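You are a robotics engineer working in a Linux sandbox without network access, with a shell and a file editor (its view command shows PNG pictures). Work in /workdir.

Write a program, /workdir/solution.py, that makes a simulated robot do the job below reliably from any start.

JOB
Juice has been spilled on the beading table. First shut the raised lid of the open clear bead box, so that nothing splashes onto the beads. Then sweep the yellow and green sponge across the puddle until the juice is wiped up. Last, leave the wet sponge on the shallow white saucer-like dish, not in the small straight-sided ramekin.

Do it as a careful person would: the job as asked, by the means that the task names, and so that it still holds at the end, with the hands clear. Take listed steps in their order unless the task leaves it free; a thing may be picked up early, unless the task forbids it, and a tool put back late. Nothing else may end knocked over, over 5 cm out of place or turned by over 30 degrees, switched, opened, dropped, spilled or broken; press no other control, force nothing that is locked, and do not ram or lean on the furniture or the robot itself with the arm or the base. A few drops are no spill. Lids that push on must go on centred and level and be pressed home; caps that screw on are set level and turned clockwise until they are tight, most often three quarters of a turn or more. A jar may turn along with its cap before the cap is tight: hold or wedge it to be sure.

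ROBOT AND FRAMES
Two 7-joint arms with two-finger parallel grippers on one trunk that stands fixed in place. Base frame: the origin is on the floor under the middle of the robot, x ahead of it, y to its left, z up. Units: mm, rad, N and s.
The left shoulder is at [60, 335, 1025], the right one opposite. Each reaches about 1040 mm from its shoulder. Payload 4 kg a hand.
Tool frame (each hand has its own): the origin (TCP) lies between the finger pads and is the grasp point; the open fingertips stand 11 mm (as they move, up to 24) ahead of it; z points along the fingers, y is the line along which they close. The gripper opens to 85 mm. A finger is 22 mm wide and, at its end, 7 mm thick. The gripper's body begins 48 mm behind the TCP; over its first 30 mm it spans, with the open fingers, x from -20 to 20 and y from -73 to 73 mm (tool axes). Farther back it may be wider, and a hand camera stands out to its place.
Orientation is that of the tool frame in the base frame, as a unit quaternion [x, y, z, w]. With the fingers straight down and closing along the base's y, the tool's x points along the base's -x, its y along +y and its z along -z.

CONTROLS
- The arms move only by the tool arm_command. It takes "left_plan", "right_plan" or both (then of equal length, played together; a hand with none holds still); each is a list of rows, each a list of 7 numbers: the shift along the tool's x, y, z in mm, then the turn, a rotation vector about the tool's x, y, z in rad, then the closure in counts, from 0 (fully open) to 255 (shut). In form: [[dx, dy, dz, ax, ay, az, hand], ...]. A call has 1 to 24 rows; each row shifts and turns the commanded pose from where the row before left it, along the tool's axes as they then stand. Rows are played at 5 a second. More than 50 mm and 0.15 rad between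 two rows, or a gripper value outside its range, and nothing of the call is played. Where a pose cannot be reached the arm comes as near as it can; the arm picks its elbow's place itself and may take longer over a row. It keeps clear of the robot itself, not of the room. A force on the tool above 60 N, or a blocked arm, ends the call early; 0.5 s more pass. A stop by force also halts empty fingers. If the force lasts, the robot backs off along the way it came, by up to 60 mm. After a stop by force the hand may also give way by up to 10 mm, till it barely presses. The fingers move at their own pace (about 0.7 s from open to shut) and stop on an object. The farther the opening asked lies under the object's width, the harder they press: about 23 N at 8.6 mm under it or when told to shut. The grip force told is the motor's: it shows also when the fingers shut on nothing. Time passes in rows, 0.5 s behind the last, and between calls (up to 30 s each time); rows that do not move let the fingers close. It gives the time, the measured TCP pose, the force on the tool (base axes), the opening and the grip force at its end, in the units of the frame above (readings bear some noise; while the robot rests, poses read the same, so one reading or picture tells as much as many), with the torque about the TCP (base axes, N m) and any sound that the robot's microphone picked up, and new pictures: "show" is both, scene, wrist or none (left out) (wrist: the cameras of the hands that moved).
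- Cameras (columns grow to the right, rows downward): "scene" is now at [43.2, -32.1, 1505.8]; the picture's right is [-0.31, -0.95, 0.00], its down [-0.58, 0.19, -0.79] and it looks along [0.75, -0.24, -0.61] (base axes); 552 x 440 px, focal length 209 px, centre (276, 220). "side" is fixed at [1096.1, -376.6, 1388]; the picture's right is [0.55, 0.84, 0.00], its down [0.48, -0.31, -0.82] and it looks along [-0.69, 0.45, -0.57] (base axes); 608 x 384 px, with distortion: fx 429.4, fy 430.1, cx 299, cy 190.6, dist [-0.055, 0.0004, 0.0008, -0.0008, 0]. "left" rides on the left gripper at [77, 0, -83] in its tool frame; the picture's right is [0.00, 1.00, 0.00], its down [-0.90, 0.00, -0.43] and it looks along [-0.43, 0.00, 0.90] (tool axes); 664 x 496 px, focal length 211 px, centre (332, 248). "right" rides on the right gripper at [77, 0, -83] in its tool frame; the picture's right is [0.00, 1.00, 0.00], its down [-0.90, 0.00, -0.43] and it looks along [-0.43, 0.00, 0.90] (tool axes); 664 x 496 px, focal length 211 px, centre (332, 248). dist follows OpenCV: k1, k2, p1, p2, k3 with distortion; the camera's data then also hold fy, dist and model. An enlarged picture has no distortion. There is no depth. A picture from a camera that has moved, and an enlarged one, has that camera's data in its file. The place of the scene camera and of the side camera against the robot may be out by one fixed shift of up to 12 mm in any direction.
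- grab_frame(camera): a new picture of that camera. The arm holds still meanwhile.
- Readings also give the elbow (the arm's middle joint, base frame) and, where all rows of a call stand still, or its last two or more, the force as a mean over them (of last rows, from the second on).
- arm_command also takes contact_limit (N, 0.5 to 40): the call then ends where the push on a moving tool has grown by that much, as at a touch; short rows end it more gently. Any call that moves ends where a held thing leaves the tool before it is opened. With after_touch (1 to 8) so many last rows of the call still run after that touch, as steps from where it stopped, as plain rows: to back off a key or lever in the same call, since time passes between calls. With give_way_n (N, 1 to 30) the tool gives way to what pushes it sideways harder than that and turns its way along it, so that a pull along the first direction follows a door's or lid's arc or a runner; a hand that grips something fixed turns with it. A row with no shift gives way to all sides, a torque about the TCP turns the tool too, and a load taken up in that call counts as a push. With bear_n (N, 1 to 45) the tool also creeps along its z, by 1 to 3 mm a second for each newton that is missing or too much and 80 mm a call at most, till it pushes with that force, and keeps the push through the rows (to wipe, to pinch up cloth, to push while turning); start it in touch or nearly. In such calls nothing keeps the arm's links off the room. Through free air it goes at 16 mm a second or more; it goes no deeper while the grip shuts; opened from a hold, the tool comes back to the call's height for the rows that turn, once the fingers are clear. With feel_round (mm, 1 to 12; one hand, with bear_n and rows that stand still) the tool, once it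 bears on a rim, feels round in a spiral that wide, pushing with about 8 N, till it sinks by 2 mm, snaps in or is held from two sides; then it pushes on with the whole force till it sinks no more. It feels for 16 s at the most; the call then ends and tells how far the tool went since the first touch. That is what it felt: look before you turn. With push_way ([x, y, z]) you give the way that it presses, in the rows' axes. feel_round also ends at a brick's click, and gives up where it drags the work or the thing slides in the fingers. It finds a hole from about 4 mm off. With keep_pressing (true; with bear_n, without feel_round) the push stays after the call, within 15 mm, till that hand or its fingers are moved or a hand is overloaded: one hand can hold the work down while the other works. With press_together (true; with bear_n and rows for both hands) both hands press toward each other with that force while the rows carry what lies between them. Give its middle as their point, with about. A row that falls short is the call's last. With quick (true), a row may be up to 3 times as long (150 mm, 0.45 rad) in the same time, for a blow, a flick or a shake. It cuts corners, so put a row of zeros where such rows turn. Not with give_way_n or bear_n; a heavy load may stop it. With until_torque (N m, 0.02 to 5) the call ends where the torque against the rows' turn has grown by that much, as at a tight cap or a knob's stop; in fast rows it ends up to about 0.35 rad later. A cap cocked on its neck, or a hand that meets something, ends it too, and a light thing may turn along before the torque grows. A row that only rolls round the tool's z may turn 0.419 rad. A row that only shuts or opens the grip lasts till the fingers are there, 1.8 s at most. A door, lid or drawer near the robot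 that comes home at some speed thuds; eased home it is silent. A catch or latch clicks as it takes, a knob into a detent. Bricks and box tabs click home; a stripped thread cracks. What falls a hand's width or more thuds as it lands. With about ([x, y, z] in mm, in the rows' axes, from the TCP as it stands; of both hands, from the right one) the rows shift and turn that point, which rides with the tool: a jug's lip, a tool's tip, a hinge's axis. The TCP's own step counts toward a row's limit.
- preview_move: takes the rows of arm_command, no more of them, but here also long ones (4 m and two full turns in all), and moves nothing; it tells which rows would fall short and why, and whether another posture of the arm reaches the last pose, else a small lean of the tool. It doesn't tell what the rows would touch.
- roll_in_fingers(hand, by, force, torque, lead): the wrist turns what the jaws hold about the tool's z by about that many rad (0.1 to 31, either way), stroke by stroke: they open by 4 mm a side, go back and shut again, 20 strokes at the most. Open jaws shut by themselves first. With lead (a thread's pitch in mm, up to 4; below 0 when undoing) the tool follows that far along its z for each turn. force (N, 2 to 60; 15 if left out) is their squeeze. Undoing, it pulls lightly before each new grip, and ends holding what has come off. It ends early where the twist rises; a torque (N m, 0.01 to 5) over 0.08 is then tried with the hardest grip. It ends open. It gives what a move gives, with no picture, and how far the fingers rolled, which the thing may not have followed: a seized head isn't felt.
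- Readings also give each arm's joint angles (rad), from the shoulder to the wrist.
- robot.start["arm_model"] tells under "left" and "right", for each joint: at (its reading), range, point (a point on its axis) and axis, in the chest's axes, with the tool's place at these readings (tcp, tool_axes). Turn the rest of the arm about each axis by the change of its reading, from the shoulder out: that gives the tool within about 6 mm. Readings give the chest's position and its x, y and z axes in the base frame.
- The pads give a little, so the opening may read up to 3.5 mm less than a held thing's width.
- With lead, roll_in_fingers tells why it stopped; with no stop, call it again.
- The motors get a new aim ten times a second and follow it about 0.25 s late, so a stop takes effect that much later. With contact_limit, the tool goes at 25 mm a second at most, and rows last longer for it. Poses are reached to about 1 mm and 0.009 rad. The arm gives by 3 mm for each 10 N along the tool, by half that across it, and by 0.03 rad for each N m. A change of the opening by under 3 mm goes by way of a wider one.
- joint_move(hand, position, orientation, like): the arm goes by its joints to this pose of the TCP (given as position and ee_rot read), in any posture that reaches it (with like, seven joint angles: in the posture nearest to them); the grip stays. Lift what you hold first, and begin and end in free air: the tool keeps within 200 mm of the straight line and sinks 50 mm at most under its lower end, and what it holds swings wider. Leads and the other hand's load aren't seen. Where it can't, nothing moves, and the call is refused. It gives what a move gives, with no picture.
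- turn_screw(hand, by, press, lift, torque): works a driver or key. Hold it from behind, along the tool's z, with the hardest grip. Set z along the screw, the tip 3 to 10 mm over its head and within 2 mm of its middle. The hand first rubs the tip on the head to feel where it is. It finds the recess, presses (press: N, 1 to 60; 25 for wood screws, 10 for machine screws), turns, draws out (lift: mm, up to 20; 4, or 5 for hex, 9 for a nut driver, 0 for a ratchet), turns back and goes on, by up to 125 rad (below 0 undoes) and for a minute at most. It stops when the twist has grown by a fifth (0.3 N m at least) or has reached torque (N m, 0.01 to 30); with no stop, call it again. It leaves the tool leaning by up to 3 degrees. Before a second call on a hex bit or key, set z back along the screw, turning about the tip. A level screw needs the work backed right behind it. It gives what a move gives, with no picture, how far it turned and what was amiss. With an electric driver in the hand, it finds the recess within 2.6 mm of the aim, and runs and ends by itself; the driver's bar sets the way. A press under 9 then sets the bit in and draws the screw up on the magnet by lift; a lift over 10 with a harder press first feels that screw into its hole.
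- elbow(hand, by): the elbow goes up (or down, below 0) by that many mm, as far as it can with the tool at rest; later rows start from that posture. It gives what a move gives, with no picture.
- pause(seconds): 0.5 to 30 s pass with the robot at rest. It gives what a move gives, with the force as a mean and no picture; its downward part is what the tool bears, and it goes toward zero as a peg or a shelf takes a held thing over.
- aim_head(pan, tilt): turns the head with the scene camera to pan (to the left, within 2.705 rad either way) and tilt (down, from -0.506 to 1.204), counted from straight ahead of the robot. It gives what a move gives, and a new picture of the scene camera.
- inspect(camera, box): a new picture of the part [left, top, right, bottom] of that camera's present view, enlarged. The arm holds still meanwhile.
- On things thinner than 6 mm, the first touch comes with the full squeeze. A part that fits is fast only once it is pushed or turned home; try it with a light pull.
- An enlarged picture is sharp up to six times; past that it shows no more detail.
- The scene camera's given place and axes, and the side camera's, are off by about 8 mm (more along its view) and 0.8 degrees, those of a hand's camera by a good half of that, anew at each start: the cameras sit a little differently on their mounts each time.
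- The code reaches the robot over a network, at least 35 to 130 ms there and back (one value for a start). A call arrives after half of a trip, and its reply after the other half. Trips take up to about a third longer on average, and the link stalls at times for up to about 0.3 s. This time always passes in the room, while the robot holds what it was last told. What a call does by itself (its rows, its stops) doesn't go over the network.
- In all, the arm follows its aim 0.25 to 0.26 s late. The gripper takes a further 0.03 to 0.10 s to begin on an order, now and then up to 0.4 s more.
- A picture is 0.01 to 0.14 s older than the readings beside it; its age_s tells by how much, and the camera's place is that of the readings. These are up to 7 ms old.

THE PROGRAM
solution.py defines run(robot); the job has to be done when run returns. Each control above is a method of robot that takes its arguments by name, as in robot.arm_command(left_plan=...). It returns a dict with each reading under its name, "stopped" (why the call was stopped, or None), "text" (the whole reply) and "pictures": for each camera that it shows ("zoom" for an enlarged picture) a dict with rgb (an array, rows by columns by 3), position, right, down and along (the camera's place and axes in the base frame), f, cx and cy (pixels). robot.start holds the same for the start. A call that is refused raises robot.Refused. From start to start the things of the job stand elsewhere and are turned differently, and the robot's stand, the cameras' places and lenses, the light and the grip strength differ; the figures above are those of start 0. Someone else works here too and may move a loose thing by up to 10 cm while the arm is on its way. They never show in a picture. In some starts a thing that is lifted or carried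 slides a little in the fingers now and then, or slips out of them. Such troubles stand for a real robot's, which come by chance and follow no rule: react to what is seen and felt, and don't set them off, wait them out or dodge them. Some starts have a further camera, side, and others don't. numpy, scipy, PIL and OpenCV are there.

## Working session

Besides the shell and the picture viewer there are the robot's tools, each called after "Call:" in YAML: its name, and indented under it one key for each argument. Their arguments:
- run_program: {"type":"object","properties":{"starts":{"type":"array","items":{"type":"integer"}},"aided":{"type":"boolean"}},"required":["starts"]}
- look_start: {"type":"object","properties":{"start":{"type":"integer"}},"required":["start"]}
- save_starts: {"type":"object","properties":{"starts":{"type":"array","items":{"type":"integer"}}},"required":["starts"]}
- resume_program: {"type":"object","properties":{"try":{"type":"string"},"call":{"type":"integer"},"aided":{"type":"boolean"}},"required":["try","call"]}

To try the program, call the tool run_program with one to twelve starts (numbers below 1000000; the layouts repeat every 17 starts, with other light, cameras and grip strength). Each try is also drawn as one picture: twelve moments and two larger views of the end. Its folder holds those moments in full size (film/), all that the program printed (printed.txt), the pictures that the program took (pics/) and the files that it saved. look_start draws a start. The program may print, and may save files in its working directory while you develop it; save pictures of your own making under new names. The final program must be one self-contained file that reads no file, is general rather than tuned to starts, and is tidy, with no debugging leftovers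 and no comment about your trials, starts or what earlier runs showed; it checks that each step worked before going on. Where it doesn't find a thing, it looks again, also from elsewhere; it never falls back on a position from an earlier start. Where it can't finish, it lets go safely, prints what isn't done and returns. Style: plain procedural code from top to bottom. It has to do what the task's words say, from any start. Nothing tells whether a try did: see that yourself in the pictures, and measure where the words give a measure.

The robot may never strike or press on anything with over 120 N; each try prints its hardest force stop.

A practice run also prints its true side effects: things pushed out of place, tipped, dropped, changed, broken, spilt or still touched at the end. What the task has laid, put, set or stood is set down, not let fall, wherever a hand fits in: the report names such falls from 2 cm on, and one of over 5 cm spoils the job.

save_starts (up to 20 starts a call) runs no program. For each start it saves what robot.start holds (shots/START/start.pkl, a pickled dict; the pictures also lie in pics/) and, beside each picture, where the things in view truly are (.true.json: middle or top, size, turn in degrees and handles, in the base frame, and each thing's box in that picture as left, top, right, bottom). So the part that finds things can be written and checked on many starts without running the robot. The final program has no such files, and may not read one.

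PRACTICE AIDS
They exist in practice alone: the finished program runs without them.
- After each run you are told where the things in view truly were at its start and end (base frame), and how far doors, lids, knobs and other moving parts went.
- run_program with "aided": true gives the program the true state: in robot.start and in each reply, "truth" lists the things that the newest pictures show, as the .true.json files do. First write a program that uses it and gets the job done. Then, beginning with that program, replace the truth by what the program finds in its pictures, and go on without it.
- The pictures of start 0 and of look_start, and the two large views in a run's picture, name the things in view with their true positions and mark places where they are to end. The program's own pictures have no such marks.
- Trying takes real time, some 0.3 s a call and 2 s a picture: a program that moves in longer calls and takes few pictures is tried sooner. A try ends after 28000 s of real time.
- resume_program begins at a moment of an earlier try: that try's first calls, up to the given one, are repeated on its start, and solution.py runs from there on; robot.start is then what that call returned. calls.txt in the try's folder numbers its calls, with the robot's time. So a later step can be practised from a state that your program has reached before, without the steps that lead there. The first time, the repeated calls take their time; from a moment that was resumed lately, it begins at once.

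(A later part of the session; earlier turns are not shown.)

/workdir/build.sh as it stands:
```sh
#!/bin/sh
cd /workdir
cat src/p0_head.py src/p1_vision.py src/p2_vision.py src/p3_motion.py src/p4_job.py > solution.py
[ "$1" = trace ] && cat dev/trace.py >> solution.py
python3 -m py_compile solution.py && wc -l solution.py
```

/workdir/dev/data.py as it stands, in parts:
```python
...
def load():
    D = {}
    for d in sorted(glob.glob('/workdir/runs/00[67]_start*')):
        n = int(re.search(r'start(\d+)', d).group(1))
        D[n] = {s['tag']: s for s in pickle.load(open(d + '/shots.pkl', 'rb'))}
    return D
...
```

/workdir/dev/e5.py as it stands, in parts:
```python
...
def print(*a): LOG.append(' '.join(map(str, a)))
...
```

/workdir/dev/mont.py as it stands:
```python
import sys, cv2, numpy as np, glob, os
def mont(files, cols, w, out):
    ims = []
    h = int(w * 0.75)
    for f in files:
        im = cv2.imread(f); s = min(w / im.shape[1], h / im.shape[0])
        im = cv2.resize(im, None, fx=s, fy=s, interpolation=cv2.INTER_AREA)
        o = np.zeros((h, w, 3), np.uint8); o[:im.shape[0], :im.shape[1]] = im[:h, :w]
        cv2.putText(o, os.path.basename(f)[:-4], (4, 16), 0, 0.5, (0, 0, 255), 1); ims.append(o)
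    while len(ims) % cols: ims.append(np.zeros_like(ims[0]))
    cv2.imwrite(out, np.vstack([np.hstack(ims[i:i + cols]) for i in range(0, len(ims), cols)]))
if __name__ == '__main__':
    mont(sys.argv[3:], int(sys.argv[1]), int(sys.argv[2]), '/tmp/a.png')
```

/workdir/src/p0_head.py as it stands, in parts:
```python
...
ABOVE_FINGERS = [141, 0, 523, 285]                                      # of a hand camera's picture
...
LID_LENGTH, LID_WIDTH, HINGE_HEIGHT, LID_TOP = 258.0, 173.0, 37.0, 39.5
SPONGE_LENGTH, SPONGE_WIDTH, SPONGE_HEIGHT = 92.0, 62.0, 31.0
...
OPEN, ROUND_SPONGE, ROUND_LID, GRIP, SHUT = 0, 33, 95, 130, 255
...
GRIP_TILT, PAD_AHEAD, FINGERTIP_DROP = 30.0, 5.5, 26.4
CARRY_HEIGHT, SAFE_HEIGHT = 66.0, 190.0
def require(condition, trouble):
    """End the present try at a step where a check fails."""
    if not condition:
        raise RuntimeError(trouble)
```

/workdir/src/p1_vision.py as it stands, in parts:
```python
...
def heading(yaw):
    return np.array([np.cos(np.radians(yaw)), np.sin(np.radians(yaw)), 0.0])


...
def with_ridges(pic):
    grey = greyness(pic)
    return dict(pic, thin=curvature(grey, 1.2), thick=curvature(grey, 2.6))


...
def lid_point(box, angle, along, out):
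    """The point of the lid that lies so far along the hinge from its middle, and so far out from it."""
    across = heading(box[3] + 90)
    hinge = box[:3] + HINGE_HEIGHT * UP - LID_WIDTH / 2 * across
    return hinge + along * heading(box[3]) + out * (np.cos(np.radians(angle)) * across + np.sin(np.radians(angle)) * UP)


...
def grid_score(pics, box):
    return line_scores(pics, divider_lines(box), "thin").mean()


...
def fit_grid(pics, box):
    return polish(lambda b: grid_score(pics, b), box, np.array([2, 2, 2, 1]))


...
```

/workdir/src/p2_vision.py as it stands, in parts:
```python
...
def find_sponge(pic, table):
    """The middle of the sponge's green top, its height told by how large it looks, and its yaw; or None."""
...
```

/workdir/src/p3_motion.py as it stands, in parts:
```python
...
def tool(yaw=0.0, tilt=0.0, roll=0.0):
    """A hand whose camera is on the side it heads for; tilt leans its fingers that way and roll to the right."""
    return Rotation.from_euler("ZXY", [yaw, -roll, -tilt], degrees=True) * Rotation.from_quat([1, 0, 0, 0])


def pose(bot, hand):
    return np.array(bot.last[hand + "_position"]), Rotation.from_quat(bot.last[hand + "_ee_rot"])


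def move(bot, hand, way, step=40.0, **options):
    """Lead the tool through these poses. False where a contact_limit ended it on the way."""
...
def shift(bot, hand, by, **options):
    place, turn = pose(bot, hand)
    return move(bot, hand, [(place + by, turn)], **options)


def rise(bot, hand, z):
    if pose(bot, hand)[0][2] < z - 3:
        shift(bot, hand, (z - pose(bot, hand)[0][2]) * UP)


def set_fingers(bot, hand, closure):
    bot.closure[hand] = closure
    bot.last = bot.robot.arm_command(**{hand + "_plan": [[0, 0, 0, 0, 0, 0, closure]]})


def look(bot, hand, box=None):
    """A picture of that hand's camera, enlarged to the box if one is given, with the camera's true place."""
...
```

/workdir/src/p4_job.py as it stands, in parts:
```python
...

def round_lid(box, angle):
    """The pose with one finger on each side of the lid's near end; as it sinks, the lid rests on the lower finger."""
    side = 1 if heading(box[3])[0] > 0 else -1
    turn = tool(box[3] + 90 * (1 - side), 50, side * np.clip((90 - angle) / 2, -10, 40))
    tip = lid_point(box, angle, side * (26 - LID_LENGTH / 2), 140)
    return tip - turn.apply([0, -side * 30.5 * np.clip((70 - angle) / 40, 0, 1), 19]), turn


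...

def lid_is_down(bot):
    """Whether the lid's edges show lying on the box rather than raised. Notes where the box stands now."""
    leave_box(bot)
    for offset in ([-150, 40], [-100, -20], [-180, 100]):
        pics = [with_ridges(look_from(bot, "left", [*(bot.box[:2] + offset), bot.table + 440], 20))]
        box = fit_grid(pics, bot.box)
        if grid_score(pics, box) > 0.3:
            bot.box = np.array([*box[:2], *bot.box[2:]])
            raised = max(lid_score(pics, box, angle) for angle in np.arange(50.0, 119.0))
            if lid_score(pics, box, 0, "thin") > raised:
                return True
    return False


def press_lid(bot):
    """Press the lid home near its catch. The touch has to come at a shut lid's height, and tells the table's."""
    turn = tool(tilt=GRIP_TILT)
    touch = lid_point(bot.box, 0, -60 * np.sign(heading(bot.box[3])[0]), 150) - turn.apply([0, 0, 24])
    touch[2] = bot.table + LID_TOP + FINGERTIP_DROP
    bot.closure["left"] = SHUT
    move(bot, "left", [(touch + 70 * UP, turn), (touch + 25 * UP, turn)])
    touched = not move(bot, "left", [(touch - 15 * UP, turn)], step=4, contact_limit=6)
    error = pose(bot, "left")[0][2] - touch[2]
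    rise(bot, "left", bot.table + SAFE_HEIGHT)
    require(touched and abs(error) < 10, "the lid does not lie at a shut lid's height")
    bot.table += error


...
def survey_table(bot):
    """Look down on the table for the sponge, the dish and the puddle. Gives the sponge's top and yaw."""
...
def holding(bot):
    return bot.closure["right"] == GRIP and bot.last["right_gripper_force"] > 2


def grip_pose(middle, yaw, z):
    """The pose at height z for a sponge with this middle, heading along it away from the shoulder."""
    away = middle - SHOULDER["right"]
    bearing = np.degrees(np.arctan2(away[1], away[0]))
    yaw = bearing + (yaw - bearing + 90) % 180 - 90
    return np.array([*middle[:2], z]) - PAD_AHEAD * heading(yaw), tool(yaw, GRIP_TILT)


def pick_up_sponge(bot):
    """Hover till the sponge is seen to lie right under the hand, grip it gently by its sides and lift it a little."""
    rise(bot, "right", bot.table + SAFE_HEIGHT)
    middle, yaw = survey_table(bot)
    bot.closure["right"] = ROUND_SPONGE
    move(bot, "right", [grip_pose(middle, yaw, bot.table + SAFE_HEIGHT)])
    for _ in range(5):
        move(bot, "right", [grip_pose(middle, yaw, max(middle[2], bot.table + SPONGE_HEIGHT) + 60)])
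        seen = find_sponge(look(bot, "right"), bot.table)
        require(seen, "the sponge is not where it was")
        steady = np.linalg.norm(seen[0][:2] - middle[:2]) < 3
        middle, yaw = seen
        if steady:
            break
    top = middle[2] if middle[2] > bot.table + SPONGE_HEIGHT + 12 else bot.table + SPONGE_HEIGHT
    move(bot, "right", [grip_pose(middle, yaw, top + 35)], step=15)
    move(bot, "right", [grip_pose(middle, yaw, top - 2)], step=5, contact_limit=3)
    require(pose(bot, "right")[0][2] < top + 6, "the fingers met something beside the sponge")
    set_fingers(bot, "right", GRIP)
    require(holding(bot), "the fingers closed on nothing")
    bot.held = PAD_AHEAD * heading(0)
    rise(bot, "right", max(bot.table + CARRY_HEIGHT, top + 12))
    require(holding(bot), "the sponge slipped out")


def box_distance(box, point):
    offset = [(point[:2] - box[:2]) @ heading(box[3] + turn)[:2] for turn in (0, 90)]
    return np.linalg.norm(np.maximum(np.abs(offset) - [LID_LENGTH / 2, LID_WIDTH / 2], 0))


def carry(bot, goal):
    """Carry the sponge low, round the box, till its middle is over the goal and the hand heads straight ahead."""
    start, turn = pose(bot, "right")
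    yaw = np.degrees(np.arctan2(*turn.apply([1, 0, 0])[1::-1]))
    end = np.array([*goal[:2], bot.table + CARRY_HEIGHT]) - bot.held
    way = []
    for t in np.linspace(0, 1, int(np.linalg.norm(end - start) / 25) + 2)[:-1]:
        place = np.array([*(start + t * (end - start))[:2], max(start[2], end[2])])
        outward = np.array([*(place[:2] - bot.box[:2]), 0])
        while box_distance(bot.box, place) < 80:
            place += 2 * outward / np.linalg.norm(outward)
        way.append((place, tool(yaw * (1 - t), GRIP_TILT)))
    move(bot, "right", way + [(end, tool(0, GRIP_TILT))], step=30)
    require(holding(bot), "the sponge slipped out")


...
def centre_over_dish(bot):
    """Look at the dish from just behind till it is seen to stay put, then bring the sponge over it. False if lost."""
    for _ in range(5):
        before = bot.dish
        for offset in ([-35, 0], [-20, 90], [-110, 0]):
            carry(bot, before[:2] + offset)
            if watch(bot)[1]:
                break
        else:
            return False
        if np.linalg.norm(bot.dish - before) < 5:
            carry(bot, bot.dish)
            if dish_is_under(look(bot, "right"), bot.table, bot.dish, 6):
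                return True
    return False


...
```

View /workdir/runs/009_start57/film.png

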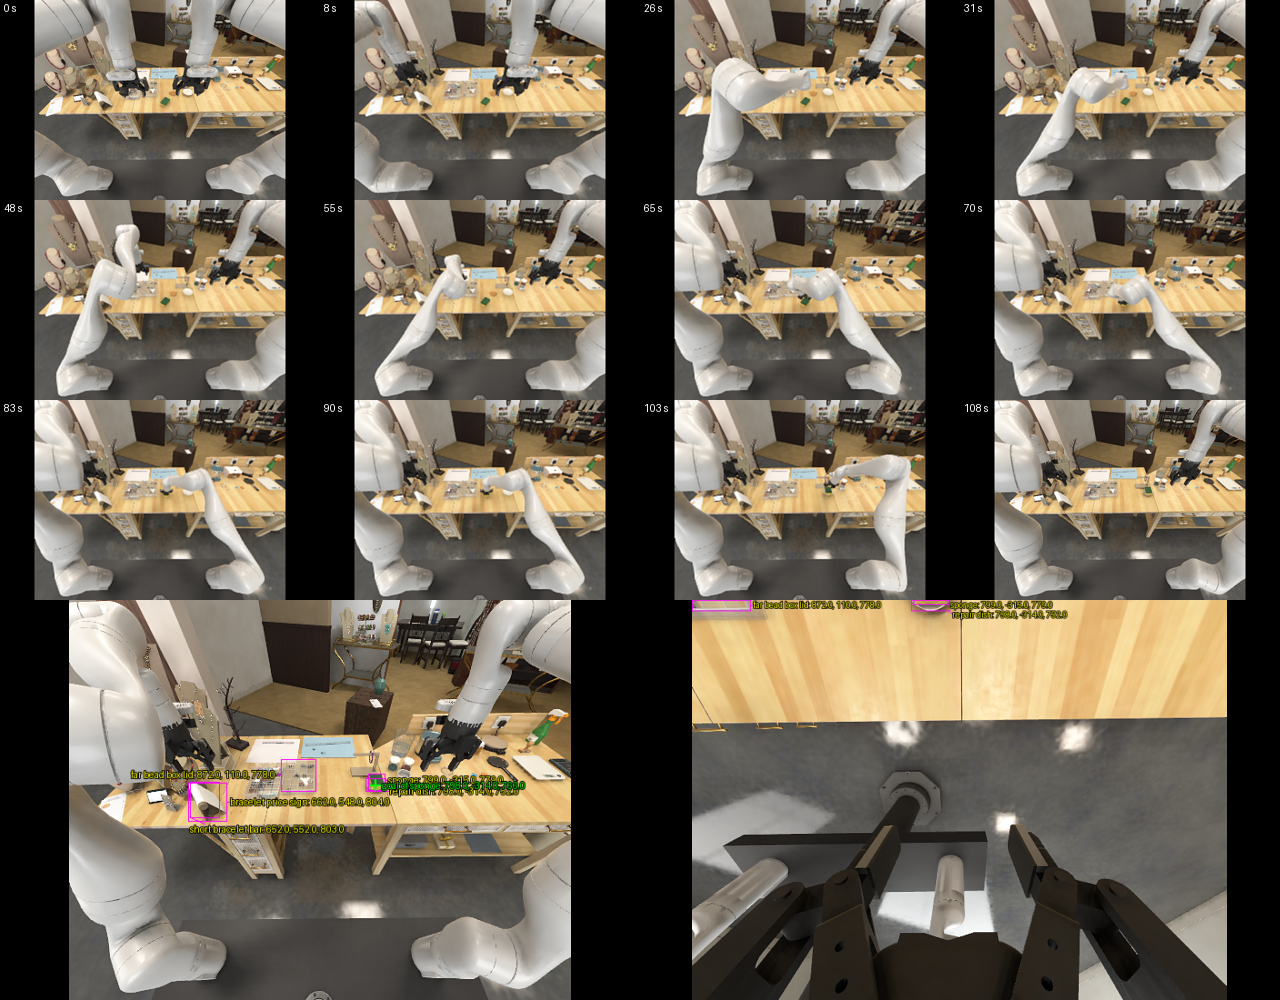

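```bash
cd /workdir; python3 - <<'E'
s=open('src/p4_job.py').read()
a=s.index('def round_lid'); b=s.index('def lid_is_down')
s=s[:a]+'''def far_end(box):
    """1 where the hinge heads away from the robot, -1 where it heads toward it."""
    return 1 if heading(box[3])[0] > 0 else -1


def round_lid(box, angle):
    """The pose with one finger on each side of the lid's near end; as it sinks, the lid rests on the lower finger."""
    side = far_end(box)
    turn = tool(box[3] + 90 * (1 - side), 50, side * np.clip((90 - angle) / 2, -10, 40))
    tip = lid_point(box, angle, side * (26 - LID_LENGTH / 2), 140)
    return tip - turn.apply([0, -side * 30.5 * np.clip((70 - angle) / 40, 0, 1), 19]), turn


def lower_lid(bot, box, angle):
    """Take the lid between the fingers and ease it down till it is nearly shut."""
    place, turn = round_lid(box, angle)
    move(bot, "left", [(place - turn.apply([0, 0, 110]), turn)])
    pics = [with_ridges(look(bot, "left", ABOVE_FINGERS))]
    now = fit_grid(pics, box)
    require(grid_score(pics, now) > 0.25 and np.linalg.norm(now[:2] - box[:2]) < 15, "the box is not where it was")
    require(move(bot, "left", [(place, turn)], step=15, contact_limit=5), "the fingers met something beside the lid")
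    bot.closure["left"] = ROUND_LID
    arc = [round_lid(box, a) for a in np.linspace(angle - 5, 8, 19)]
    require(move(bot, "left", arc, step=15, contact_limit=12), "the lid does not give way")


def leave_box(bot):
    """Where the left hand is down at the box, draw it out past the lid's near end and lift it."""
    place = pose(bot, "left")[0]
    if bot.box is not None and place[2] < bot.table + HINGE_HEIGHT + LID_WIDTH:
        inward = far_end(bot.box) * heading(bot.box[3])
        depth = (place - bot.box[:3]) @ inward + LID_LENGTH / 2 + 48
        shift(bot, "left", -max(depth, 0) * inward, step=5)
        rise(bot, "left", bot.table + 145)


'''+s[b:]
s=s.replace('''lid_point(bot.box, 0, -60 * np.sign(heading(bot.box[3])[0]), 150)''','''lid_point(bot.box, 0, -60 * far_end(bot.box), 150)''')
s=s.replace("for offset in ([-35, 0], [-20, 90], [-110, 0]):","for offset in ([-35, 0], [-20, 90]):")
open('src/p4_job.py','w').write(s)
E
./build.sh trace
```

```text
744 solution.py
```

Call:
run_program:
  starts: [68,72,73,76,77,78,79,80,81,82,83,84]

```text
start 68: the program ran to its end; ended at 154 s after 100 calls; force stops 0; side effects: sponge was laid on the spill, not wiped over it; picture: runs/010_start68/film.png
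truly, at the start (base frame, mm): far bead box lid middle [771.0, 5.0, 864.0], turned to 100.0 degrees (shut 0.0, open 115.0); sponge middle [666.0, -31.0, 756.0]; repair dish middle [537.0, -231.0, 752.0], turned 115.0 degrees
truly, at the end (base frame, mm): far bead box lid middle [772.0, 108.0, 778.0], turned to -0.0 degrees (shut 0.0, open 115.0); sponge middle [666.0, -31.0, 756.0]; repair dish middle [537.0, -231.0, 752.0], turned 115.0 degrees; short bracelet bar middle [552.0, 552.0, 803.0], turned -142.0 degrees; bracelet price sign middle [562.0, 548.0, 804.0], turned -142.0 degrees; blue link middle [686.0, 617.0, 908.0], turned to 0.0 degrees (shut 0.0, open 75.0); blue link middle [650.0, 625.0, 886.0], turned to 0.0 degrees (shut 0.0, open 75.0); navy blue bead middle [621.0, 313.0, 748.0], turned 2.0 degrees; navy blue bead middle [621.0, 303.0, 748.0], turned -136.0 degrees; aqua bead middle [623.0, 288.0, 749.0], turned -98.0 degrees; navy blue bead middle [632.0, 313.0, 748.0], turned 156.0 degrees; aqua bead middle [623.0, 276.0, 749.0], turned -109.0 degrees; blue link middle [723.0, 636.0, 924.0], turned to 0.0 degrees (shut 0.0, open 75.0); navy blue bead middle [642.0, 314.0, 748.0], turned 71.0 degrees; aqua bead middle [637.0, 288.0, 749.0], turned 11.0 degrees; blue link middle [622.0, 649.0, 857.0], turned to 0.0 degrees (shut 0.0, open 75.0)
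truly, parts that move: far bead box lid turns from 0 (shut) to 115 (open) degrees: 100 at the start, -0 to 100 on the way, -0 at the end; blue link turns from 0 (shut) to 75 (open) degrees: 0 at the start, 0 to 0 on the way, 0 at the end; blue link turns from 0 (shut) to 75 (open) degrees: 0 at the start, 0 to 0 on the way, 0 at the end; blue link turns from 0 (shut) to 75 (open) degrees: 0 at the start, 0 to 0 on the way, 0 at the end; blue link turns from 0 (shut) to 75 (open) degrees: 0 at the start, 0 to 0 on the way, 0 at the end; silver link turns from 0 (shut) to 75 (open) degrees: 0 at the start, 0 to 0 on the way, 0 at the end; near bead box lid turns from 0 (shut) to 115 (open) degrees: -0 at the start, -0 to -0 on the way, -0 at the end
wipe_up: the fingers met something beside the sponge
wipe_up: the fingers met something beside the sponge
wipe_up: the fingers met something beside the sponge
wipe_up: the fingers met something beside the sponge
wipe_up: the fingers met something beside the sponge
wipe_up: the fingers met something beside the sponge
wipe_up: the fingers met something beside the sponge
wipe_up: the fingers met something beside the sponge
Not done: wiping up the juice
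Not done: leaving the sponge on the dish

start 72: the program ran to its end; ended at 115 s after 54 calls; force stops 0; side effects: none; picture: runs/010_start72/film.png
truly, at the start (base frame, mm): far bead box lid middle [771.0, 55.0, 864.0], turned to 100.0 degrees (shut 0.0, open 115.0); sponge middle [485.0, 67.0, 756.0]; repair dish middle [628.0, -253.0, 752.0], turned 37.0 degrees
truly, at the end (base frame, mm): far bead box lid middle [771.0, 157.0, 778.0], turned to -0.0 degrees (shut 0.0, open 115.0); sponge middle [624.0, -252.0, 779.0]; repair dish middle [628.0, -253.0, 752.0], turned 37.0 degrees; short bracelet bar middle [552.0, 602.0, 803.0], turned -142.0 degrees; aqua bead middle [623.0, 326.0, 749.0], turned -109.0 degrees; bracelet price sign middle [562.0, 598.0, 804.0], turned -142.0 degrees; aqua bead middle [637.0, 328.0, 749.0], turned 172.0 degrees; aqua bead middle [635.0, 312.0, 749.0], turned 0.0 degrees; aqua bead middle [635.0, 297.0, 749.0], turned -35.0 degrees; aqua bead middle [651.0, 325.0, 749.0], turned -108.0 degrees; aqua bead middle [648.0, 296.0, 749.0], turned 44.0 degrees; aqua bead middle [649.0, 271.0, 749.0], turned -119.0 degrees; blue link middle [686.0, 667.0, 908.0], turned to 0.0 degrees (shut 0.0, open 75.0); blue link middle [650.0, 675.0, 886.0], turned to 0.0 degrees (shut 0.0, open 75.0); near bead box lid middle [743.0, 348.0, 778.0], turned to -0.0 degrees (shut 0.0, open 115.0)
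truly, parts that move: far bead box lid turns from 0 (shut) to 115 (open) degrees: 100 at the start, -0 to 100 on the way, -0 at the end; blue link turns from 0 (shut) to 75 (open) degrees: 0 at the start, 0 to 0 on the way, 0 at the end; blue link turns from 0 (shut) to 75 (open) degrees: 0 at the start, 0 to 0 on the way, 0 at the end; near bead box lid turns from 0 (shut) to 115 (open) degrees: -0 at the start, -0 to -0 on the way, -0 at the end

start 73: the program ran to its end; ended at 110 s after 53 calls; force stops 0; side effects: none; picture: runs/010_start73/film.png
truly, at the start (base frame, mm): far bead box lid middle [771.0, 105.0, 864.0], turned to 100.0 degrees (shut 0.0, open 115.0); sponge middle [524.0, -60.0, 756.0]; repair dish middle [647.0, -196.0, 752.0], turned -166.0 degrees
truly, at the end (base frame, mm): far bead box lid middle [771.0, 209.0, 778.0], turned to -0.0 degrees (shut 0.0, open 115.0); sponge middle [646.0, -195.0, 779.0]; repair dish middle [647.0, -196.0, 752.0], turned -166.0 degrees; short bracelet bar middle [552.0, 652.0, 803.0], turned -142.0 degrees; grey bead middle [669.0, 276.0, 748.0], turned -55.0 degrees; grey bead middle [659.0, 256.0, 748.0], turned 3.0 degrees; near bead box lid middle [743.0, 398.0, 778.0], turned to -0.0 degrees (shut 0.0, open 115.0)
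truly, parts that move: far bead box lid turns from 0 (shut) to 115 (open) degrees: 100 at the start, -0 to 100 on the way, -0 at the end; near bead box lid turns from 0 (shut) to 115 (open) degrees: -0 at the start, -0 to -0 on the way, -0 at the end

start 76: the program ran to its end; ended at 112 s after 53 calls; force stops 0; side effects: none; picture: runs/010_start76/film.png
truly, at the start (base frame, mm): far bead box lid middle [821.0, 55.0, 864.0], turned to 100.0 degrees (shut 0.0, open 115.0); sponge middle [544.0, -160.0, 756.0]; repair dish middle [754.0, -255.0, 752.0], turned 90.0 degrees
truly, at the end (base frame, mm): far bead box lid middle [820.0, 156.0, 778.0], turned to -0.0 degrees (shut 0.0, open 115.0); sponge middle [751.0, -255.0, 778.0]; repair dish middle [754.0, -255.0, 752.0], turned 90.0 degrees; short bracelet bar middle [602.0, 602.0, 803.0], turned -142.0 degrees; bracelet price sign middle [612.0, 598.0, 804.0], turned -142.0 degrees; aqua bead middle [673.0, 326.0, 749.0], turned -109.0 degrees; aqua bead middle [687.0, 328.0, 749.0], turned 172.0 degrees; aqua bead middle [685.0, 312.0, 749.0], turned 0.0 degrees; aqua bead middle [685.0, 297.0, 749.0], turned -35.0 degrees
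truly, parts that move: far bead box lid turns from 0 (shut) to 115 (open) degrees: 100 at the start, -0 to 100 on the way, -0 at the end; near bead box lid turns from 0 (shut) to 115 (open) degrees: -0 at the start, -0 to -0 on the way, -0 at the end

start 77: the program ran to its end; ended at 108 s after 53 calls; force stops 0; side effects: none; picture: runs/010_start77/film.png
truly, at the start (base frame, mm): far bead box lid middle [821.0, 55.0, 864.0], turned to 100.0 degrees (shut 0.0, open 115.0); sponge middle [562.0, -43.0, 756.0]; repair dish middle [632.0, -234.0, 752.0], turned -108.0 degrees
truly, at the end (base frame, mm): far bead box lid middle [822.0, 160.0, 778.0], turned to -0.0 degrees (shut 0.0, open 115.0); sponge middle [632.0, -234.0, 779.0]; repair dish middle [632.0, -234.0, 752.0], turned -108.0 degrees; short bracelet bar middle [602.0, 602.0, 803.0], turned -142.0 degrees; bracelet price sign middle [612.0, 598.0, 804.0], turned -142.0 degrees; aqua bead middle [685.0, 312.0, 749.0], turned 0.0 degrees; aqua bead middle [685.0, 297.0, 749.0], turned -35.0 degrees; aqua bead middle [686.0, 285.0, 749.0], turned 71.0 degrees
truly, parts that move: far bead box lid turns from 0 (shut) to 115 (open) degrees: 100 at the start, -0 to 100 on the way, -0 at the end; near bead box lid turns from 0 (shut) to 115 (open) degrees: -0 at the start, -0 to -0 on the way, -0 at the end

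start 78: the program ran to its end; ended at 111 s after 53 calls; force stops 0; side effects: none; picture: runs/010_start78/film.png
truly, at the start (base frame, mm): far bead box lid middle [821.0, 55.0, 864.0], turned to 100.0 degrees (shut 0.0, open 115.0); sponge middle [547.0, 158.0, 756.0]; repair dish middle [586.0, -217.0, 752.0], turned -116.0 degrees
truly, at the end (base frame, mm): far bead box lid middle [822.0, 160.0, 778.0], turned to -0.0 degrees (shut 0.0, open 115.0); sponge middle [586.0, -217.0, 779.0]; repair dish middle [586.0, -217.0, 752.0], turned -116.0 degrees; short bracelet bar middle [602.0, 602.0, 803.0], turned -142.0 degrees; bracelet price sign middle [612.0, 598.0, 804.0], turned -142.0 degrees; aqua bead middle [673.0, 338.0, 749.0], turned -98.0 degrees; aqua bead middle [685.0, 297.0, 749.0], turned -35.0 degrees; aqua bead middle [686.0, 285.0, 749.0], turned 71.0 degrees
truly, parts that move: far bead box lid turns from 0 (shut) to 115 (open) degrees: 100 at the start, -0 to 100 on the way, -0 at the end; near bead box lid turns from 0 (shut) to 115 (open) degrees: -0 at the start, -0 to -0 on the way, -0 at the end

start 79: the program ran to its end; ended at 109 s after 53 calls; force stops 0; side effects: none; picture: runs/010_start79/film.png
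truly, at the start (base frame, mm): far bead box lid middle [771.0, 105.0, 864.0], turned to 100.0 degrees (shut 0.0, open 115.0); sponge middle [597.0, -26.0, 756.0]; repair dish middle [693.0, -222.0, 752.0], turned -79.0 degrees
truly, at the end (base frame, mm): far bead box lid middle [772.0, 210.0, 778.0], turned to -0.0 degrees (shut 0.0, open 115.0); sponge middle [694.0, -220.0, 779.0]; repair dish middle [693.0, -222.0, 752.0], turned -79.0 degrees; aqua bead middle [623.0, 376.0, 749.0], turned -109.0 degrees; aqua bead middle [623.0, 388.0, 749.0], turned -98.0 degrees; aqua bead middle [637.0, 388.0, 749.0], turned 11.0 degrees; aqua bead middle [648.0, 346.0, 749.0], turned 44.0 degrees; short bracelet bar middle [552.0, 652.0, 803.0], turned -142.0 degrees; grey bead middle [670.0, 278.0, 748.0], turned -46.0 degrees; grey bead middle [661.0, 258.0, 748.0], turned 9.0 degrees; near bead box lid middle [743.0, 398.0, 778.0], turned to -0.0 degrees (shut 0.0, open 115.0)
truly, parts that move: far bead box lid turns from 0 (shut) to 115 (open) degrees: 100 at the start, -0 to 100 on the way, -0 at the end; near bead box lid turns from 0 (shut) to 115 (open) degrees: -0 at the start, -0 to -0 on the way, -0 at the end; tool drawer slides from 0 (shut) to 340 (open) mm: 0 at the start, 0 to 0 on the way, 0 at the end

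start 80: the program ran to its end; ended at 110 s after 51 calls; force stops 0; side effects: none; picture: runs/010_start80/film.png
truly, at the start (base frame, mm): far bead box lid middle [821.0, 105.0, 864.0], turned to 100.0 degrees (shut 0.0, open 115.0); sponge middle [631.0, 57.0, 756.0]; repair dish middle [584.0, -203.0, 752.0], turned -92.0 degrees
truly, at the end (base frame, mm): far bead box lid middle [822.0, 210.0, 778.0], turned to -0.0 degrees (shut 0.0, open 115.0); sponge middle [583.0, -202.0, 779.0]; repair dish middle [584.0, -203.0, 752.0], turned -92.0 degrees; aqua bead middle [673.0, 376.0, 749.0], turned -109.0 degrees; aqua bead middle [673.0, 388.0, 749.0], turned -98.0 degrees
truly, parts that move: far bead box lid turns from 0 (shut) to 115 (open) degrees: 100 at the start, -0 to 100 on the way, -0 at the end; near bead box lid turns from 0 (shut) to 115 (open) degrees: -0 at the start, -0 to -0 on the way, -0 at the end

start 81: the program ran to its end; ended at 109 s after 54 calls; force stops 0; side effects: none; picture: runs/010_start81/film.png
truly, at the start (base frame, mm): far bead box lid middle [871.0, 6.0, 864.0], turned to 100.0 degrees (shut 0.0, open 115.0); sponge middle [627.0, 17.0, 756.0]; repair dish middle [651.0, -255.0, 752.0], turned -155.0 degrees
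truly, at the end (base frame, mm): far bead box lid middle [872.0, 109.0, 778.0], turned to -0.0 degrees (shut 0.0, open 115.0); sponge middle [650.0, -254.0, 779.0]; repair dish middle [651.0, -255.0, 752.0], turned -155.0 degrees; short bracelet bar middle [652.0, 552.0, 803.0], turned -142.0 degrees; bracelet price sign middle [662.0, 548.0, 804.0], turned -142.0 degrees
truly, parts that move: far bead box lid turns from 0 (shut) to 115 (open) degrees: 100 at the start, -0 to 100 on the way, -0 at the end; near bead box lid turns from 0 (shut) to 115 (open) degrees: -0 at the start, -0 to -0 on the way, -0 at the end

start 82: the program ran to its end; ended at 116 s after 54 calls; force stops 0; side effects: none; picture: runs/010_start82/film.png
truly, at the start (base frame, mm): far bead box lid middle [821.0, 55.0, 864.0], turned to 100.0 degrees (shut 0.0, open 115.0); sponge middle [587.0, -116.0, 756.0]; repair dish middle [583.0, -269.0, 752.0], turned 4.0 degrees
truly, at the end (base frame, mm): far bead box lid middle [821.0, 158.0, 778.0], turned to -0.0 degrees (shut 0.0, open 115.0); sponge middle [581.0, -269.0, 779.0]; repair dish middle [583.0, -269.0, 752.0], turned 4.0 degrees; short bracelet bar middle [602.0, 602.0, 803.0], turned -142.0 degrees; bracelet price sign middle [612.0, 598.0, 804.0], turned -142.0 degrees; aqua bead middle [685.0, 312.0, 749.0], turned 0.0 degrees; aqua bead middle [685.0, 297.0, 749.0], turned -35.0 degrees
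truly, parts that move: far bead box lid turns from 0 (shut) to 115 (open) degrees: 100 at the start, -0 to 100 on the way, -0 at the end; near bead box lid turns from 0 (shut) to 115 (open) degrees: -0 at the start, -0 to -0 on the way, -0 at the end

start 83: the program ran to its end; ended at 112 s after 52 calls; force stops 0; side effects: none; picture: runs/010_start83/film.png
truly, at the start (base frame, mm): far bead box lid middle [871.0, 105.0, 864.0], turned to 100.0 degrees (shut 0.0, open 115.0); sponge middle [643.0, 110.0, 756.0]; repair dish middle [652.0, -215.0, 752.0], turned 176.0 degrees
truly, at the end (base frame, mm): far bead box lid middle [871.0, 207.0, 778.0], turned to -0.0 degrees (shut 0.0, open 115.0); sponge middle [648.0, -215.0, 778.0]; repair dish middle [652.0, -215.0, 752.0], turned 176.0 degrees
truly, parts that move: far bead box lid turns from 0 (shut) to 115 (open) degrees: 100 at the start, -0 to 100 on the way, -0 at the end; near bead box lid turns from 0 (shut) to 115 (open) degrees: -0 at the start, -0 to -0 on the way, -0 at the end

start 84: the program ran to its end; ended at 108 s after 51 calls; force stops 0; side effects: none; picture: runs/010_start84/film.png
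truly, at the start (base frame, mm): far bead box lid middle [771.0, 55.0, 864.0], turned to 100.0 degrees (shut 0.0, open 115.0); sponge middle [719.0, 12.0, 756.0]; repair dish middle [501.0, -220.0, 752.0], turned 175.0 degrees; near bead box lid middle [743.0, 348.0, 778.0], turned to -0.0 degrees (shut 0.0, open 115.0); short bracelet bar middle [552.0, 602.0, 803.0], turned -142.0 degrees; near bead box middle [743.0, 347.0, 758.0], turned -90.0 degrees; bracelet price sign middle [562.0, 598.0, 804.0], turned -142.0 degrees
truly, at the end (base frame, mm): far bead box lid middle [772.0, 160.0, 778.0], turned to -0.0 degrees (shut 0.0, open 115.0); sponge middle [498.0, -217.0, 779.0]; repair dish middle [501.0, -220.0, 752.0], turned 175.0 degrees; short bracelet bar middle [552.0, 602.0, 803.0], turned -142.0 degrees; bracelet price sign middle [562.0, 598.0, 804.0], turned -142.0 degrees; aqua bead middle [635.0, 312.0, 749.0], turned 0.0 degrees; aqua bead middle [635.0, 297.0, 749.0], turned -35.0 degrees; aqua bead middle [648.0, 296.0, 749.0], turned 44.0 degrees; blue link middle [686.0, 667.0, 908.0], turned to 0.0 degrees (shut 0.0, open 75.0); blue link middle [650.0, 675.0, 886.0], turned to 0.0 degrees (shut 0.0, open 75.0); near bead box lid middle [743.0, 348.0, 778.0], turned to -0.0 degrees (shut 0.0, open 115.0)
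truly, parts that move: far bead box lid turns from 0 (shut) to 115 (open) degrees: 100 at the start, -0 to 100 on the way, -0 at the end; near bead box lid turns from 0 (shut) to 115 (open) degrees: -0 at the start, -0 to -0 on the way, -0 at the end; blue link turns from 0 (shut) to 75 (open) degrees: 0 at the start, 0 to 0 on the way, 0 at the end; blue link turns from 0 (shut) to 75 (open) degrees: 0 at the start, 0 to 0 on the way, 0 at the end; blue link turns from 0 (shut) to 75 (open) degrees: 0 at the start, 0 to 0 on the way, 0 at the end
```

```bash
cd /workdir; sed -n 20,62p runs/010_start68/log.txt | cut -c1-140 | grep -v "^look"; echo; grep -A8 "t=6[0-9]" runs/010_start84/log.txt | cut -c1-140 | grep -v "^look" | head -16; python3 - <<'E'
import pickle,cv2
S=pickle.load(open('/workdir/runs/010_start68/shots.pkl','rb'))
cv2.imwrite('/tmp/im/x1.png',S[5]['pic']['rgb'][...,::-1]); print(S[5]['box'])
E
ls runs/010_start68/film; python3 dev/mont.py 2 900 /tmp/im/x1.png runs/010_start68/film/$(ls runs/010_start68/film | sed -n 6p)
```

```text
move: left t=54.3 [700.5 170.4 931. ] err[ 0.1  0.4 -1. ] F[-1.1, 0.3, 0.0] w=0.0 g=34.3  
move: left t=56.9 [ 479.   359.4 1141. ] err[-1.  -0.6  1. ] F[0.8, -0.3, 0.1] w=85.2 g=0.1  
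move: right t=59.1 [ 559.9 -100.3 1155.4] err[ 1.3 -0.3  0.4] F[0.3, 0.7, 0.2] w=85.1 g=0.1  
find_sponge: (array([665.4, -32.5, 775.8]), 171.88694763183594)
find_dish: [ 535.  -231.   763.1]
find_puddle: (3817, array([ 661., -189.]), array([ 735., -107.]))
move: right t=61.8 [658.1 -29.9 930.1] err[-1.8  1.8  0. ] F[0.1, -0.1, 0.7] w=74.4 g=0.1  
move: right t=63.1 [660.5 -31.7 836.5] err[0.6 0.  0.7] F[0.2, -0.5, -0.6] w=74.4 g=0.1  
find_sponge: (array([667.6, -30.4, 772.3]), 171.88531494140625)
move: right t=64.2 [662.8 -30.1 832.2] err[ 0.6 -0.4 -0.1] F[-0.2, 0.5, 0.3] w=74.4 g=0.0  
find_sponge: (array([667.5, -30.2, 772.4]), 172.0070037841797)
move: right t=65.4 [662.2 -31.  805.5] err[ 0.2 -1.6 -0.6] F[-1.4, 0.2, 0.1] w=74.4 g=0.0  
move: right t=67.1 [662.9 -27.9 791. ] err[ 0.9  1.5 21.9] F[-0.4, -0.2, 1.1] w=74.4 g=0.1 stopped in row 5 (right hand): the force on the t
move: right t=68.7 [662.1 -28.6 930.7] err[-0.8 -0.7  0.6] F[0.2, 0.0, 0.5] w=74.4 g=0.1  
move: right t=71.0 [ 559.6 -101.9 1155.5] err[ 1.  -1.9  0.5] F[0.2, -0.1, -0.6] w=85.2 g=0.0  
find_sponge: (array([665. , -32.7, 775.9]), 172.32683563232422)
find_dish: [ 535.  -231.   763.1]
move: right t=73.5 [660.3 -30.3 931.2] err[0.7 1.7 1.1] F[0.6, 0.1, 0.0] w=74.4 g=0.2  
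move: right t=74.9 [658.4 -32.5 834.9] err[-1.2 -0.5 -1. ] F[0.4, 0.0, -0.1] w=74.4 g=0.1  
find_sponge: (array([667.1, -30.3, 772.5]), 172.16898345947266)
move: right t=75.9 [662.2 -30.7 831.7] err[ 0.5 -1.1 -0.8] F[0.4, 0.4, 0.4] w=74.4 g=0.1  
find_sponge: (array([667.4, -30.4, 772. ]), 172.08492279052734)
move: right t=77.1 [662.5 -28.7 806.8] err[0.5 0.9 0.7] F[0.9, -0.5, 0.3] w=74.4 g=0.0  
move: right t=78.7 [661.6 -28.9 790.9] err[-0.4  0.7 21.8] F[-0.6, 0.0, 1.5] w=74.4 g=0.1 stopped in row 5 (right hand): the force on the to
move: right t=80.3 [662.7 -27.9 930.8] err[1.1 1.  0.7] F[0.3, -0.2, -0.2] w=74.4 g=0.0  
move: right t=82.6 [ 558.7  -98.6 1156.4] err[0.1 1.4 1.4] F[-0.4, 0.2, -0.2] w=85.2 g=0.1  
find_sponge: (array([665. , -32.7, 775.6]), 171.9406967163086)
find_dish: [ 535.  -231.   763.1]
move: right t=85.1 [657.7 -30.9 928. ] err[-1.9  1.1 -2.1] F[-0.2, 0.4, 0.2] w=74.5 g=0.1  
move: right t=86.5 [660.8 -31.2 835.2] err[ 1.2  0.8 -0.4] F[-0.1, -0.7, 0.3] w=74.5 g=0.1  
find_sponge: (array([667.7, -30.2, 772.5]), 171.8917465209961)
move: right t=87.5 [662.6 -29.8 831.9] err[ 0.3 -0.4 -0.6] F[-1.0, 1.4, 0.6] w=74.5 g=0.0  
find_sponge: (array([667.5, -30.6, 772.4]), 172.15496826171875)
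move: right t=88.8 [660.3 -31.  807.2] err[-1.8 -1.2  1.1] F[0.3, -1.0, 0.9] w=74.5 g=0.1  

move: right t=60.5 [ 558.5 -102.9 1153.6] err[-0.1 -2.9 -1.4] F[0.0, -0.4, -0.1] w=85.0 g=0.1  
find_sponge: (array([719.4,  14.3, 775.8]), 8.636645317077637)
find_dish: [ 502.  -217.   763.1]
find_puddle: (4485, array([ 661., -137.]), array([739., -52.]))
move: right t=63.5 [714.4  15.8 930. ] err[ 0.4  2.3 -0.1] F[-0.4, 0.3, 0.0] w=74.4 g=0.0  
move: right t=64.9 [714.8  12.6 838. ] err[ 0.8 -0.9  2.2] F[-0.3, 0.0, 0.3] w=74.4 g=0.1  
find_sponge: (array([720.8,  13.2, 772.1]), 8.81563663482666)
move: right t=66.4 [714.4  12.2 805.5] err[-0.9 -0.2 -0.6] F[-0.1, 0.1, -0.8] w=74.4 g=0.0  
move: right t=68.8 [715.4  13.7 770. ] err[0.1 1.3 0.9] F[-0.2, 0.2, 0.1] w=74.4 g=0.0  
set_fingers: right t=70.5 [715.6  13.8 772.8] err F[-1.5, -1.1, 2.7] w=43.8 g=7.5  
move: right t=71.6 [717.4  11.6 804.6] err[ 1.8 -2.2 -1.5] F[0.2, 0.3, 0.1] w=43.2 g=5.5  
move: right t=73.1 [693.1 -19.5 804.3] err[-1.9  1.5 -1.8] F[-0.5, 0.4, -0.9] w=43.2 g=5.5  
move: right t=75.6 [692.6 -18.5 775.5] err[-0.5  1.  13. ] F[-0.9, 0.5, 0.8] w=43.5 g=6.1 stopped in row 10 (right hand): the force on the t
held_offset: [7.7 0.3 0. ]
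find_dish: None
move: right t=79.6 [ 693.  -168.2  772.7] err[ 0.2  0.1 -2.8] F[-0.5, 2.0, 3.5] w=43.5 g=6.5  
[7.72954351e+02 1.07613743e+02 7.41287544e+02 3.33224829e-01]
00_0s.png
01_16s.png
02_32s.png
03_48s.png
04_62s.png
05_74s.png
06_90s.png
07_102s.png
08_115s.png
09_129s.png
10_145s.png
11_154s.png
```

View /tmp/a.png

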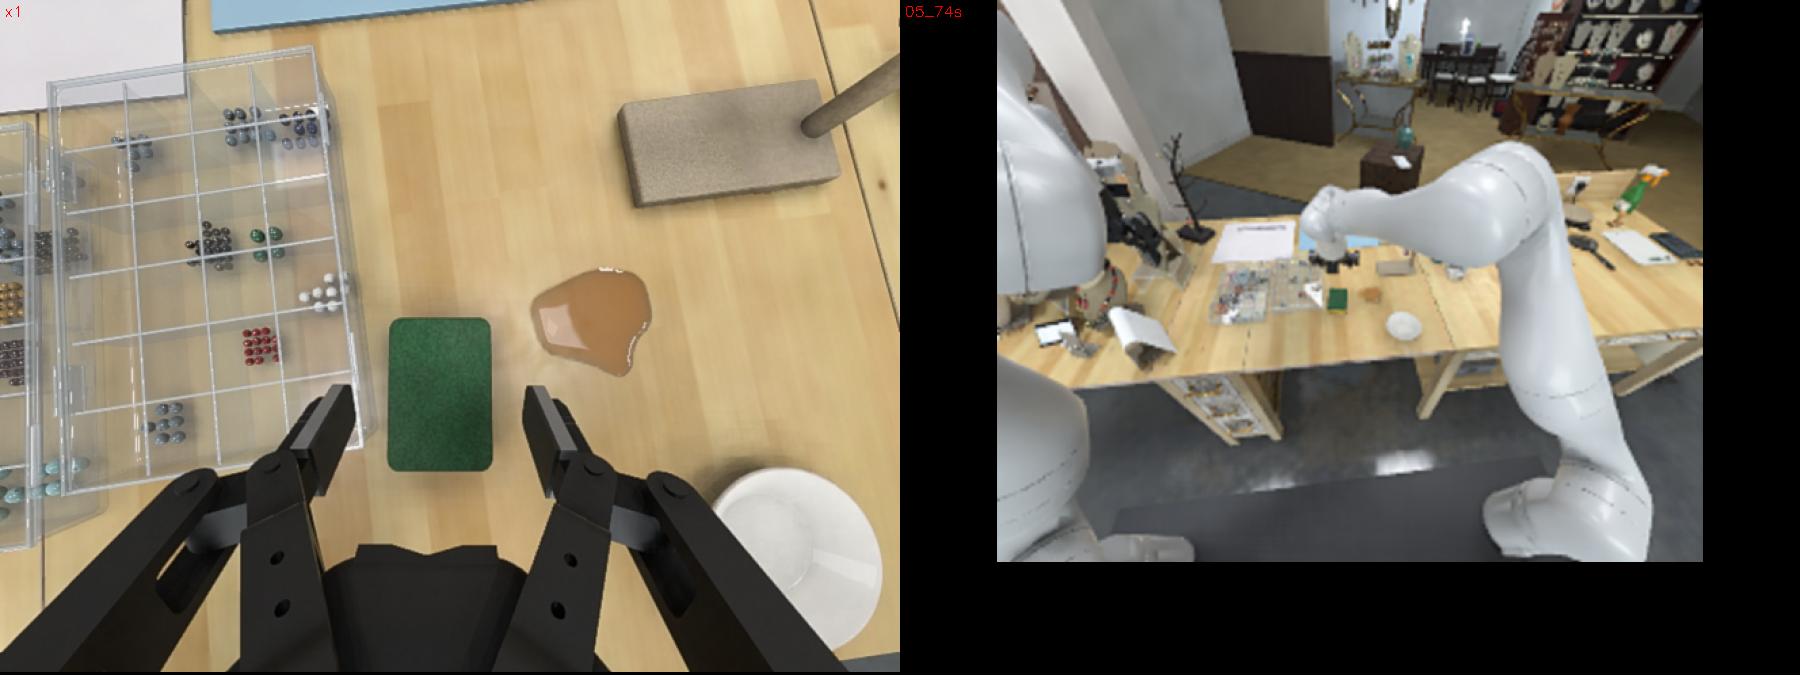

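```bash
cd /workdir; python3 - <<'E'
s=open('src/p4_job.py').read()
a=s.index('def pick_up_sponge'); b=s.index('def carry')
s=s[:a]+'''def hover_over_sponge(bot):
    """Follow the sponge till it is seen to lie right under the hand. Gives the middle of its top and its yaw."""
    rise(bot, "right", bot.table + SAFE_HEIGHT)
    top, yaw = survey_table(bot)
    bot.closure["right"] = ROUND_SPONGE
    move(bot, "right", [grip_pose(top, yaw, bot.table + SAFE_HEIGHT)])
    for _ in range(5):
        move(bot, "right", [grip_pose(top, yaw, max(top[2], bot.table + SPONGE_HEIGHT) + 60)])
        seen = find_sponge(look(bot, "right"), bot.table)
        require(seen, "the sponge is not where it was")
        steady = np.linalg.norm(seen[0][:2] - top[:2]) < 3
        top, yaw = seen
        if steady:
            break
    if top[2] < bot.table + SPONGE_HEIGHT + 12:
        top[2] = bot.table + SPONGE_HEIGHT
    return top, yaw


def pick_up_sponge(bot):
    """Grip the sponge gently by its sides and lift it a little. Beside the box, a finger keeps close to the sponge."""
    top, yaw = hover_over_sponge(bot)
    boxward = min(heading(yaw + 90), heading(yaw - 90), key=lambda side: box_distance(bot.box, top + side))
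    tight = box_distance(bot.box, top + boxward * SPONGE_WIDTH / 2) < 28
    for aside in (3.5, 6, 1.5, 8) if tight else (0,):
        middle = top - aside * boxward
        rise(bot, "right", top[2] + 35)
        move(bot, "right", [grip_pose(middle, yaw, top[2] + 35)], step=15)
        move(bot, "right", [grip_pose(middle, yaw, top[2] - 2)], step=5, contact_limit=4)
        down = pose(bot, "right")[0][2] < top[2] + 6
        if down:
            break
    require(down, "the fingers met something beside the sponge")
    set_fingers(bot, "right", GRIP)
    require(holding(bot), "the fingers closed on nothing")
    bot.held = PAD_AHEAD * heading(0)
    rise(bot, "right", max(bot.table + CARRY_HEIGHT, top[2] + 12))
    require(holding(bot), "the sponge slipped out")


'''+s[b:]
s=s.replace('''def grip_pose(''','''def box_distance(box, point):
    offset = [(point[:2] - box[:2]) @ heading(box[3] + turn)[:2] for turn in (0, 90)]
    return np.linalg.norm(np.maximum(np.abs(offset) - [LID_LENGTH / 2, LID_WIDTH / 2], 0))


def grip_pose(''')
open('src/p4_job.py','w').write(s)
E
./build.sh trace; for d in runs/009_* runs/010_*; do echo $d $(grep held_offset $d/log.txt | sed 's/held_offset://; s/ *0\. \]/]/' | sed -n '1p;5p;$p' | tr -d '\n') $(grep -o "g=[0-9.]*" $d/log.txt | cut -c3- | awk '$1>1 && $1<11' | sort -n | sed -n '1p;$p'| tr '\n' ' ') $(grep "stopped in" $d/log.txt | grep right | cut -c1-50 | grep -o "[0-9.]* *\]" | head -2| tr '\n' ' '); done
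```

```text
759 solution.py
runs/009_start52 [ 7.6 -1.] [ 7.6 -1.6] [ 7.8 -1.] 5.6 7.3 775.3] 794.2]
runs/009_start53 [10.6 -1.3] [10. -1.4] [10.9 -0.9] 5.6 7.8 776.3] 794.8]
runs/009_start54 [ 8.8 -0.8] [ 8.3 -0.3] [ 8.8 -0.3] 5.5 7.2 774.3] 793.2]
runs/009_start55
runs/009_start56 [8.1 0.1] [7.9 0.2] [7.4 1.2] 5.4 7.5 775.8] 793.9]
runs/009_start57 [ 9.3 -0.9] [ 9.3 -1.] [9.5 0.1] 6.0 7.8 773.1] 791.8]
runs/009_start58 [7.4 0.1] [ 6.4 -0.1] [7.4 0.] 6.2 7.6 773.3] 792.7]
runs/009_start67
runs/010_start68 791. ] 790.9]
runs/010_start72 [ 8.4 -0.] [7.9 0.2] [8.4 0.] 5.2 7.1 774.7] 793.9]
runs/010_start73 [ 9.8 -1.] [ 7.8 -0.9] [ 8.7 -0.4] 5.2 7.3 775.9] 794.6]
runs/010_start76 [7.9 0.2] [ 7.2 -0.] [7.5 0.2] 5.0 7.4 776. ] 795.2]
runs/010_start77 [8. 0.9] [7.5 1.1] [7.7 1.2] 5.5 7.5 775.3] 793.8]
runs/010_start78 [ 9.8 -0.9] [ 9.6 -1.2] [10.2 -1.] 5.2 6.8 776. ] 794.3]
runs/010_start79 [ 7.2 -1.3] [ 6.8 -1.8] [ 7.3 -1.8] 4.5 7.3 776.5] 795.5]
runs/010_start80 [7.5 0.5] [ 7.4 -0.] [7.4 0.2] 5.2 6.8 775. ] 794.4]
runs/010_start81 [ 6.4 -0.7] [ 6.1 -0.7] [ 6.6 -0.8] 4.6 6.8 776.6] 795.4]
runs/010_start82 [5.9 1.5] [5.9 1.5] [5.9 1.] 5.0 6.9 776.4] 795. ]
runs/010_start83 [8. 1.2] [7.2 0.6] [7.3 1.] 5.5 7.2 776.1] 794.7]
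runs/010_start84 [7.7 0.3] [6.9 0.8] [7.5 0.6] 5.5 7.5 775.5] 794.3]
```

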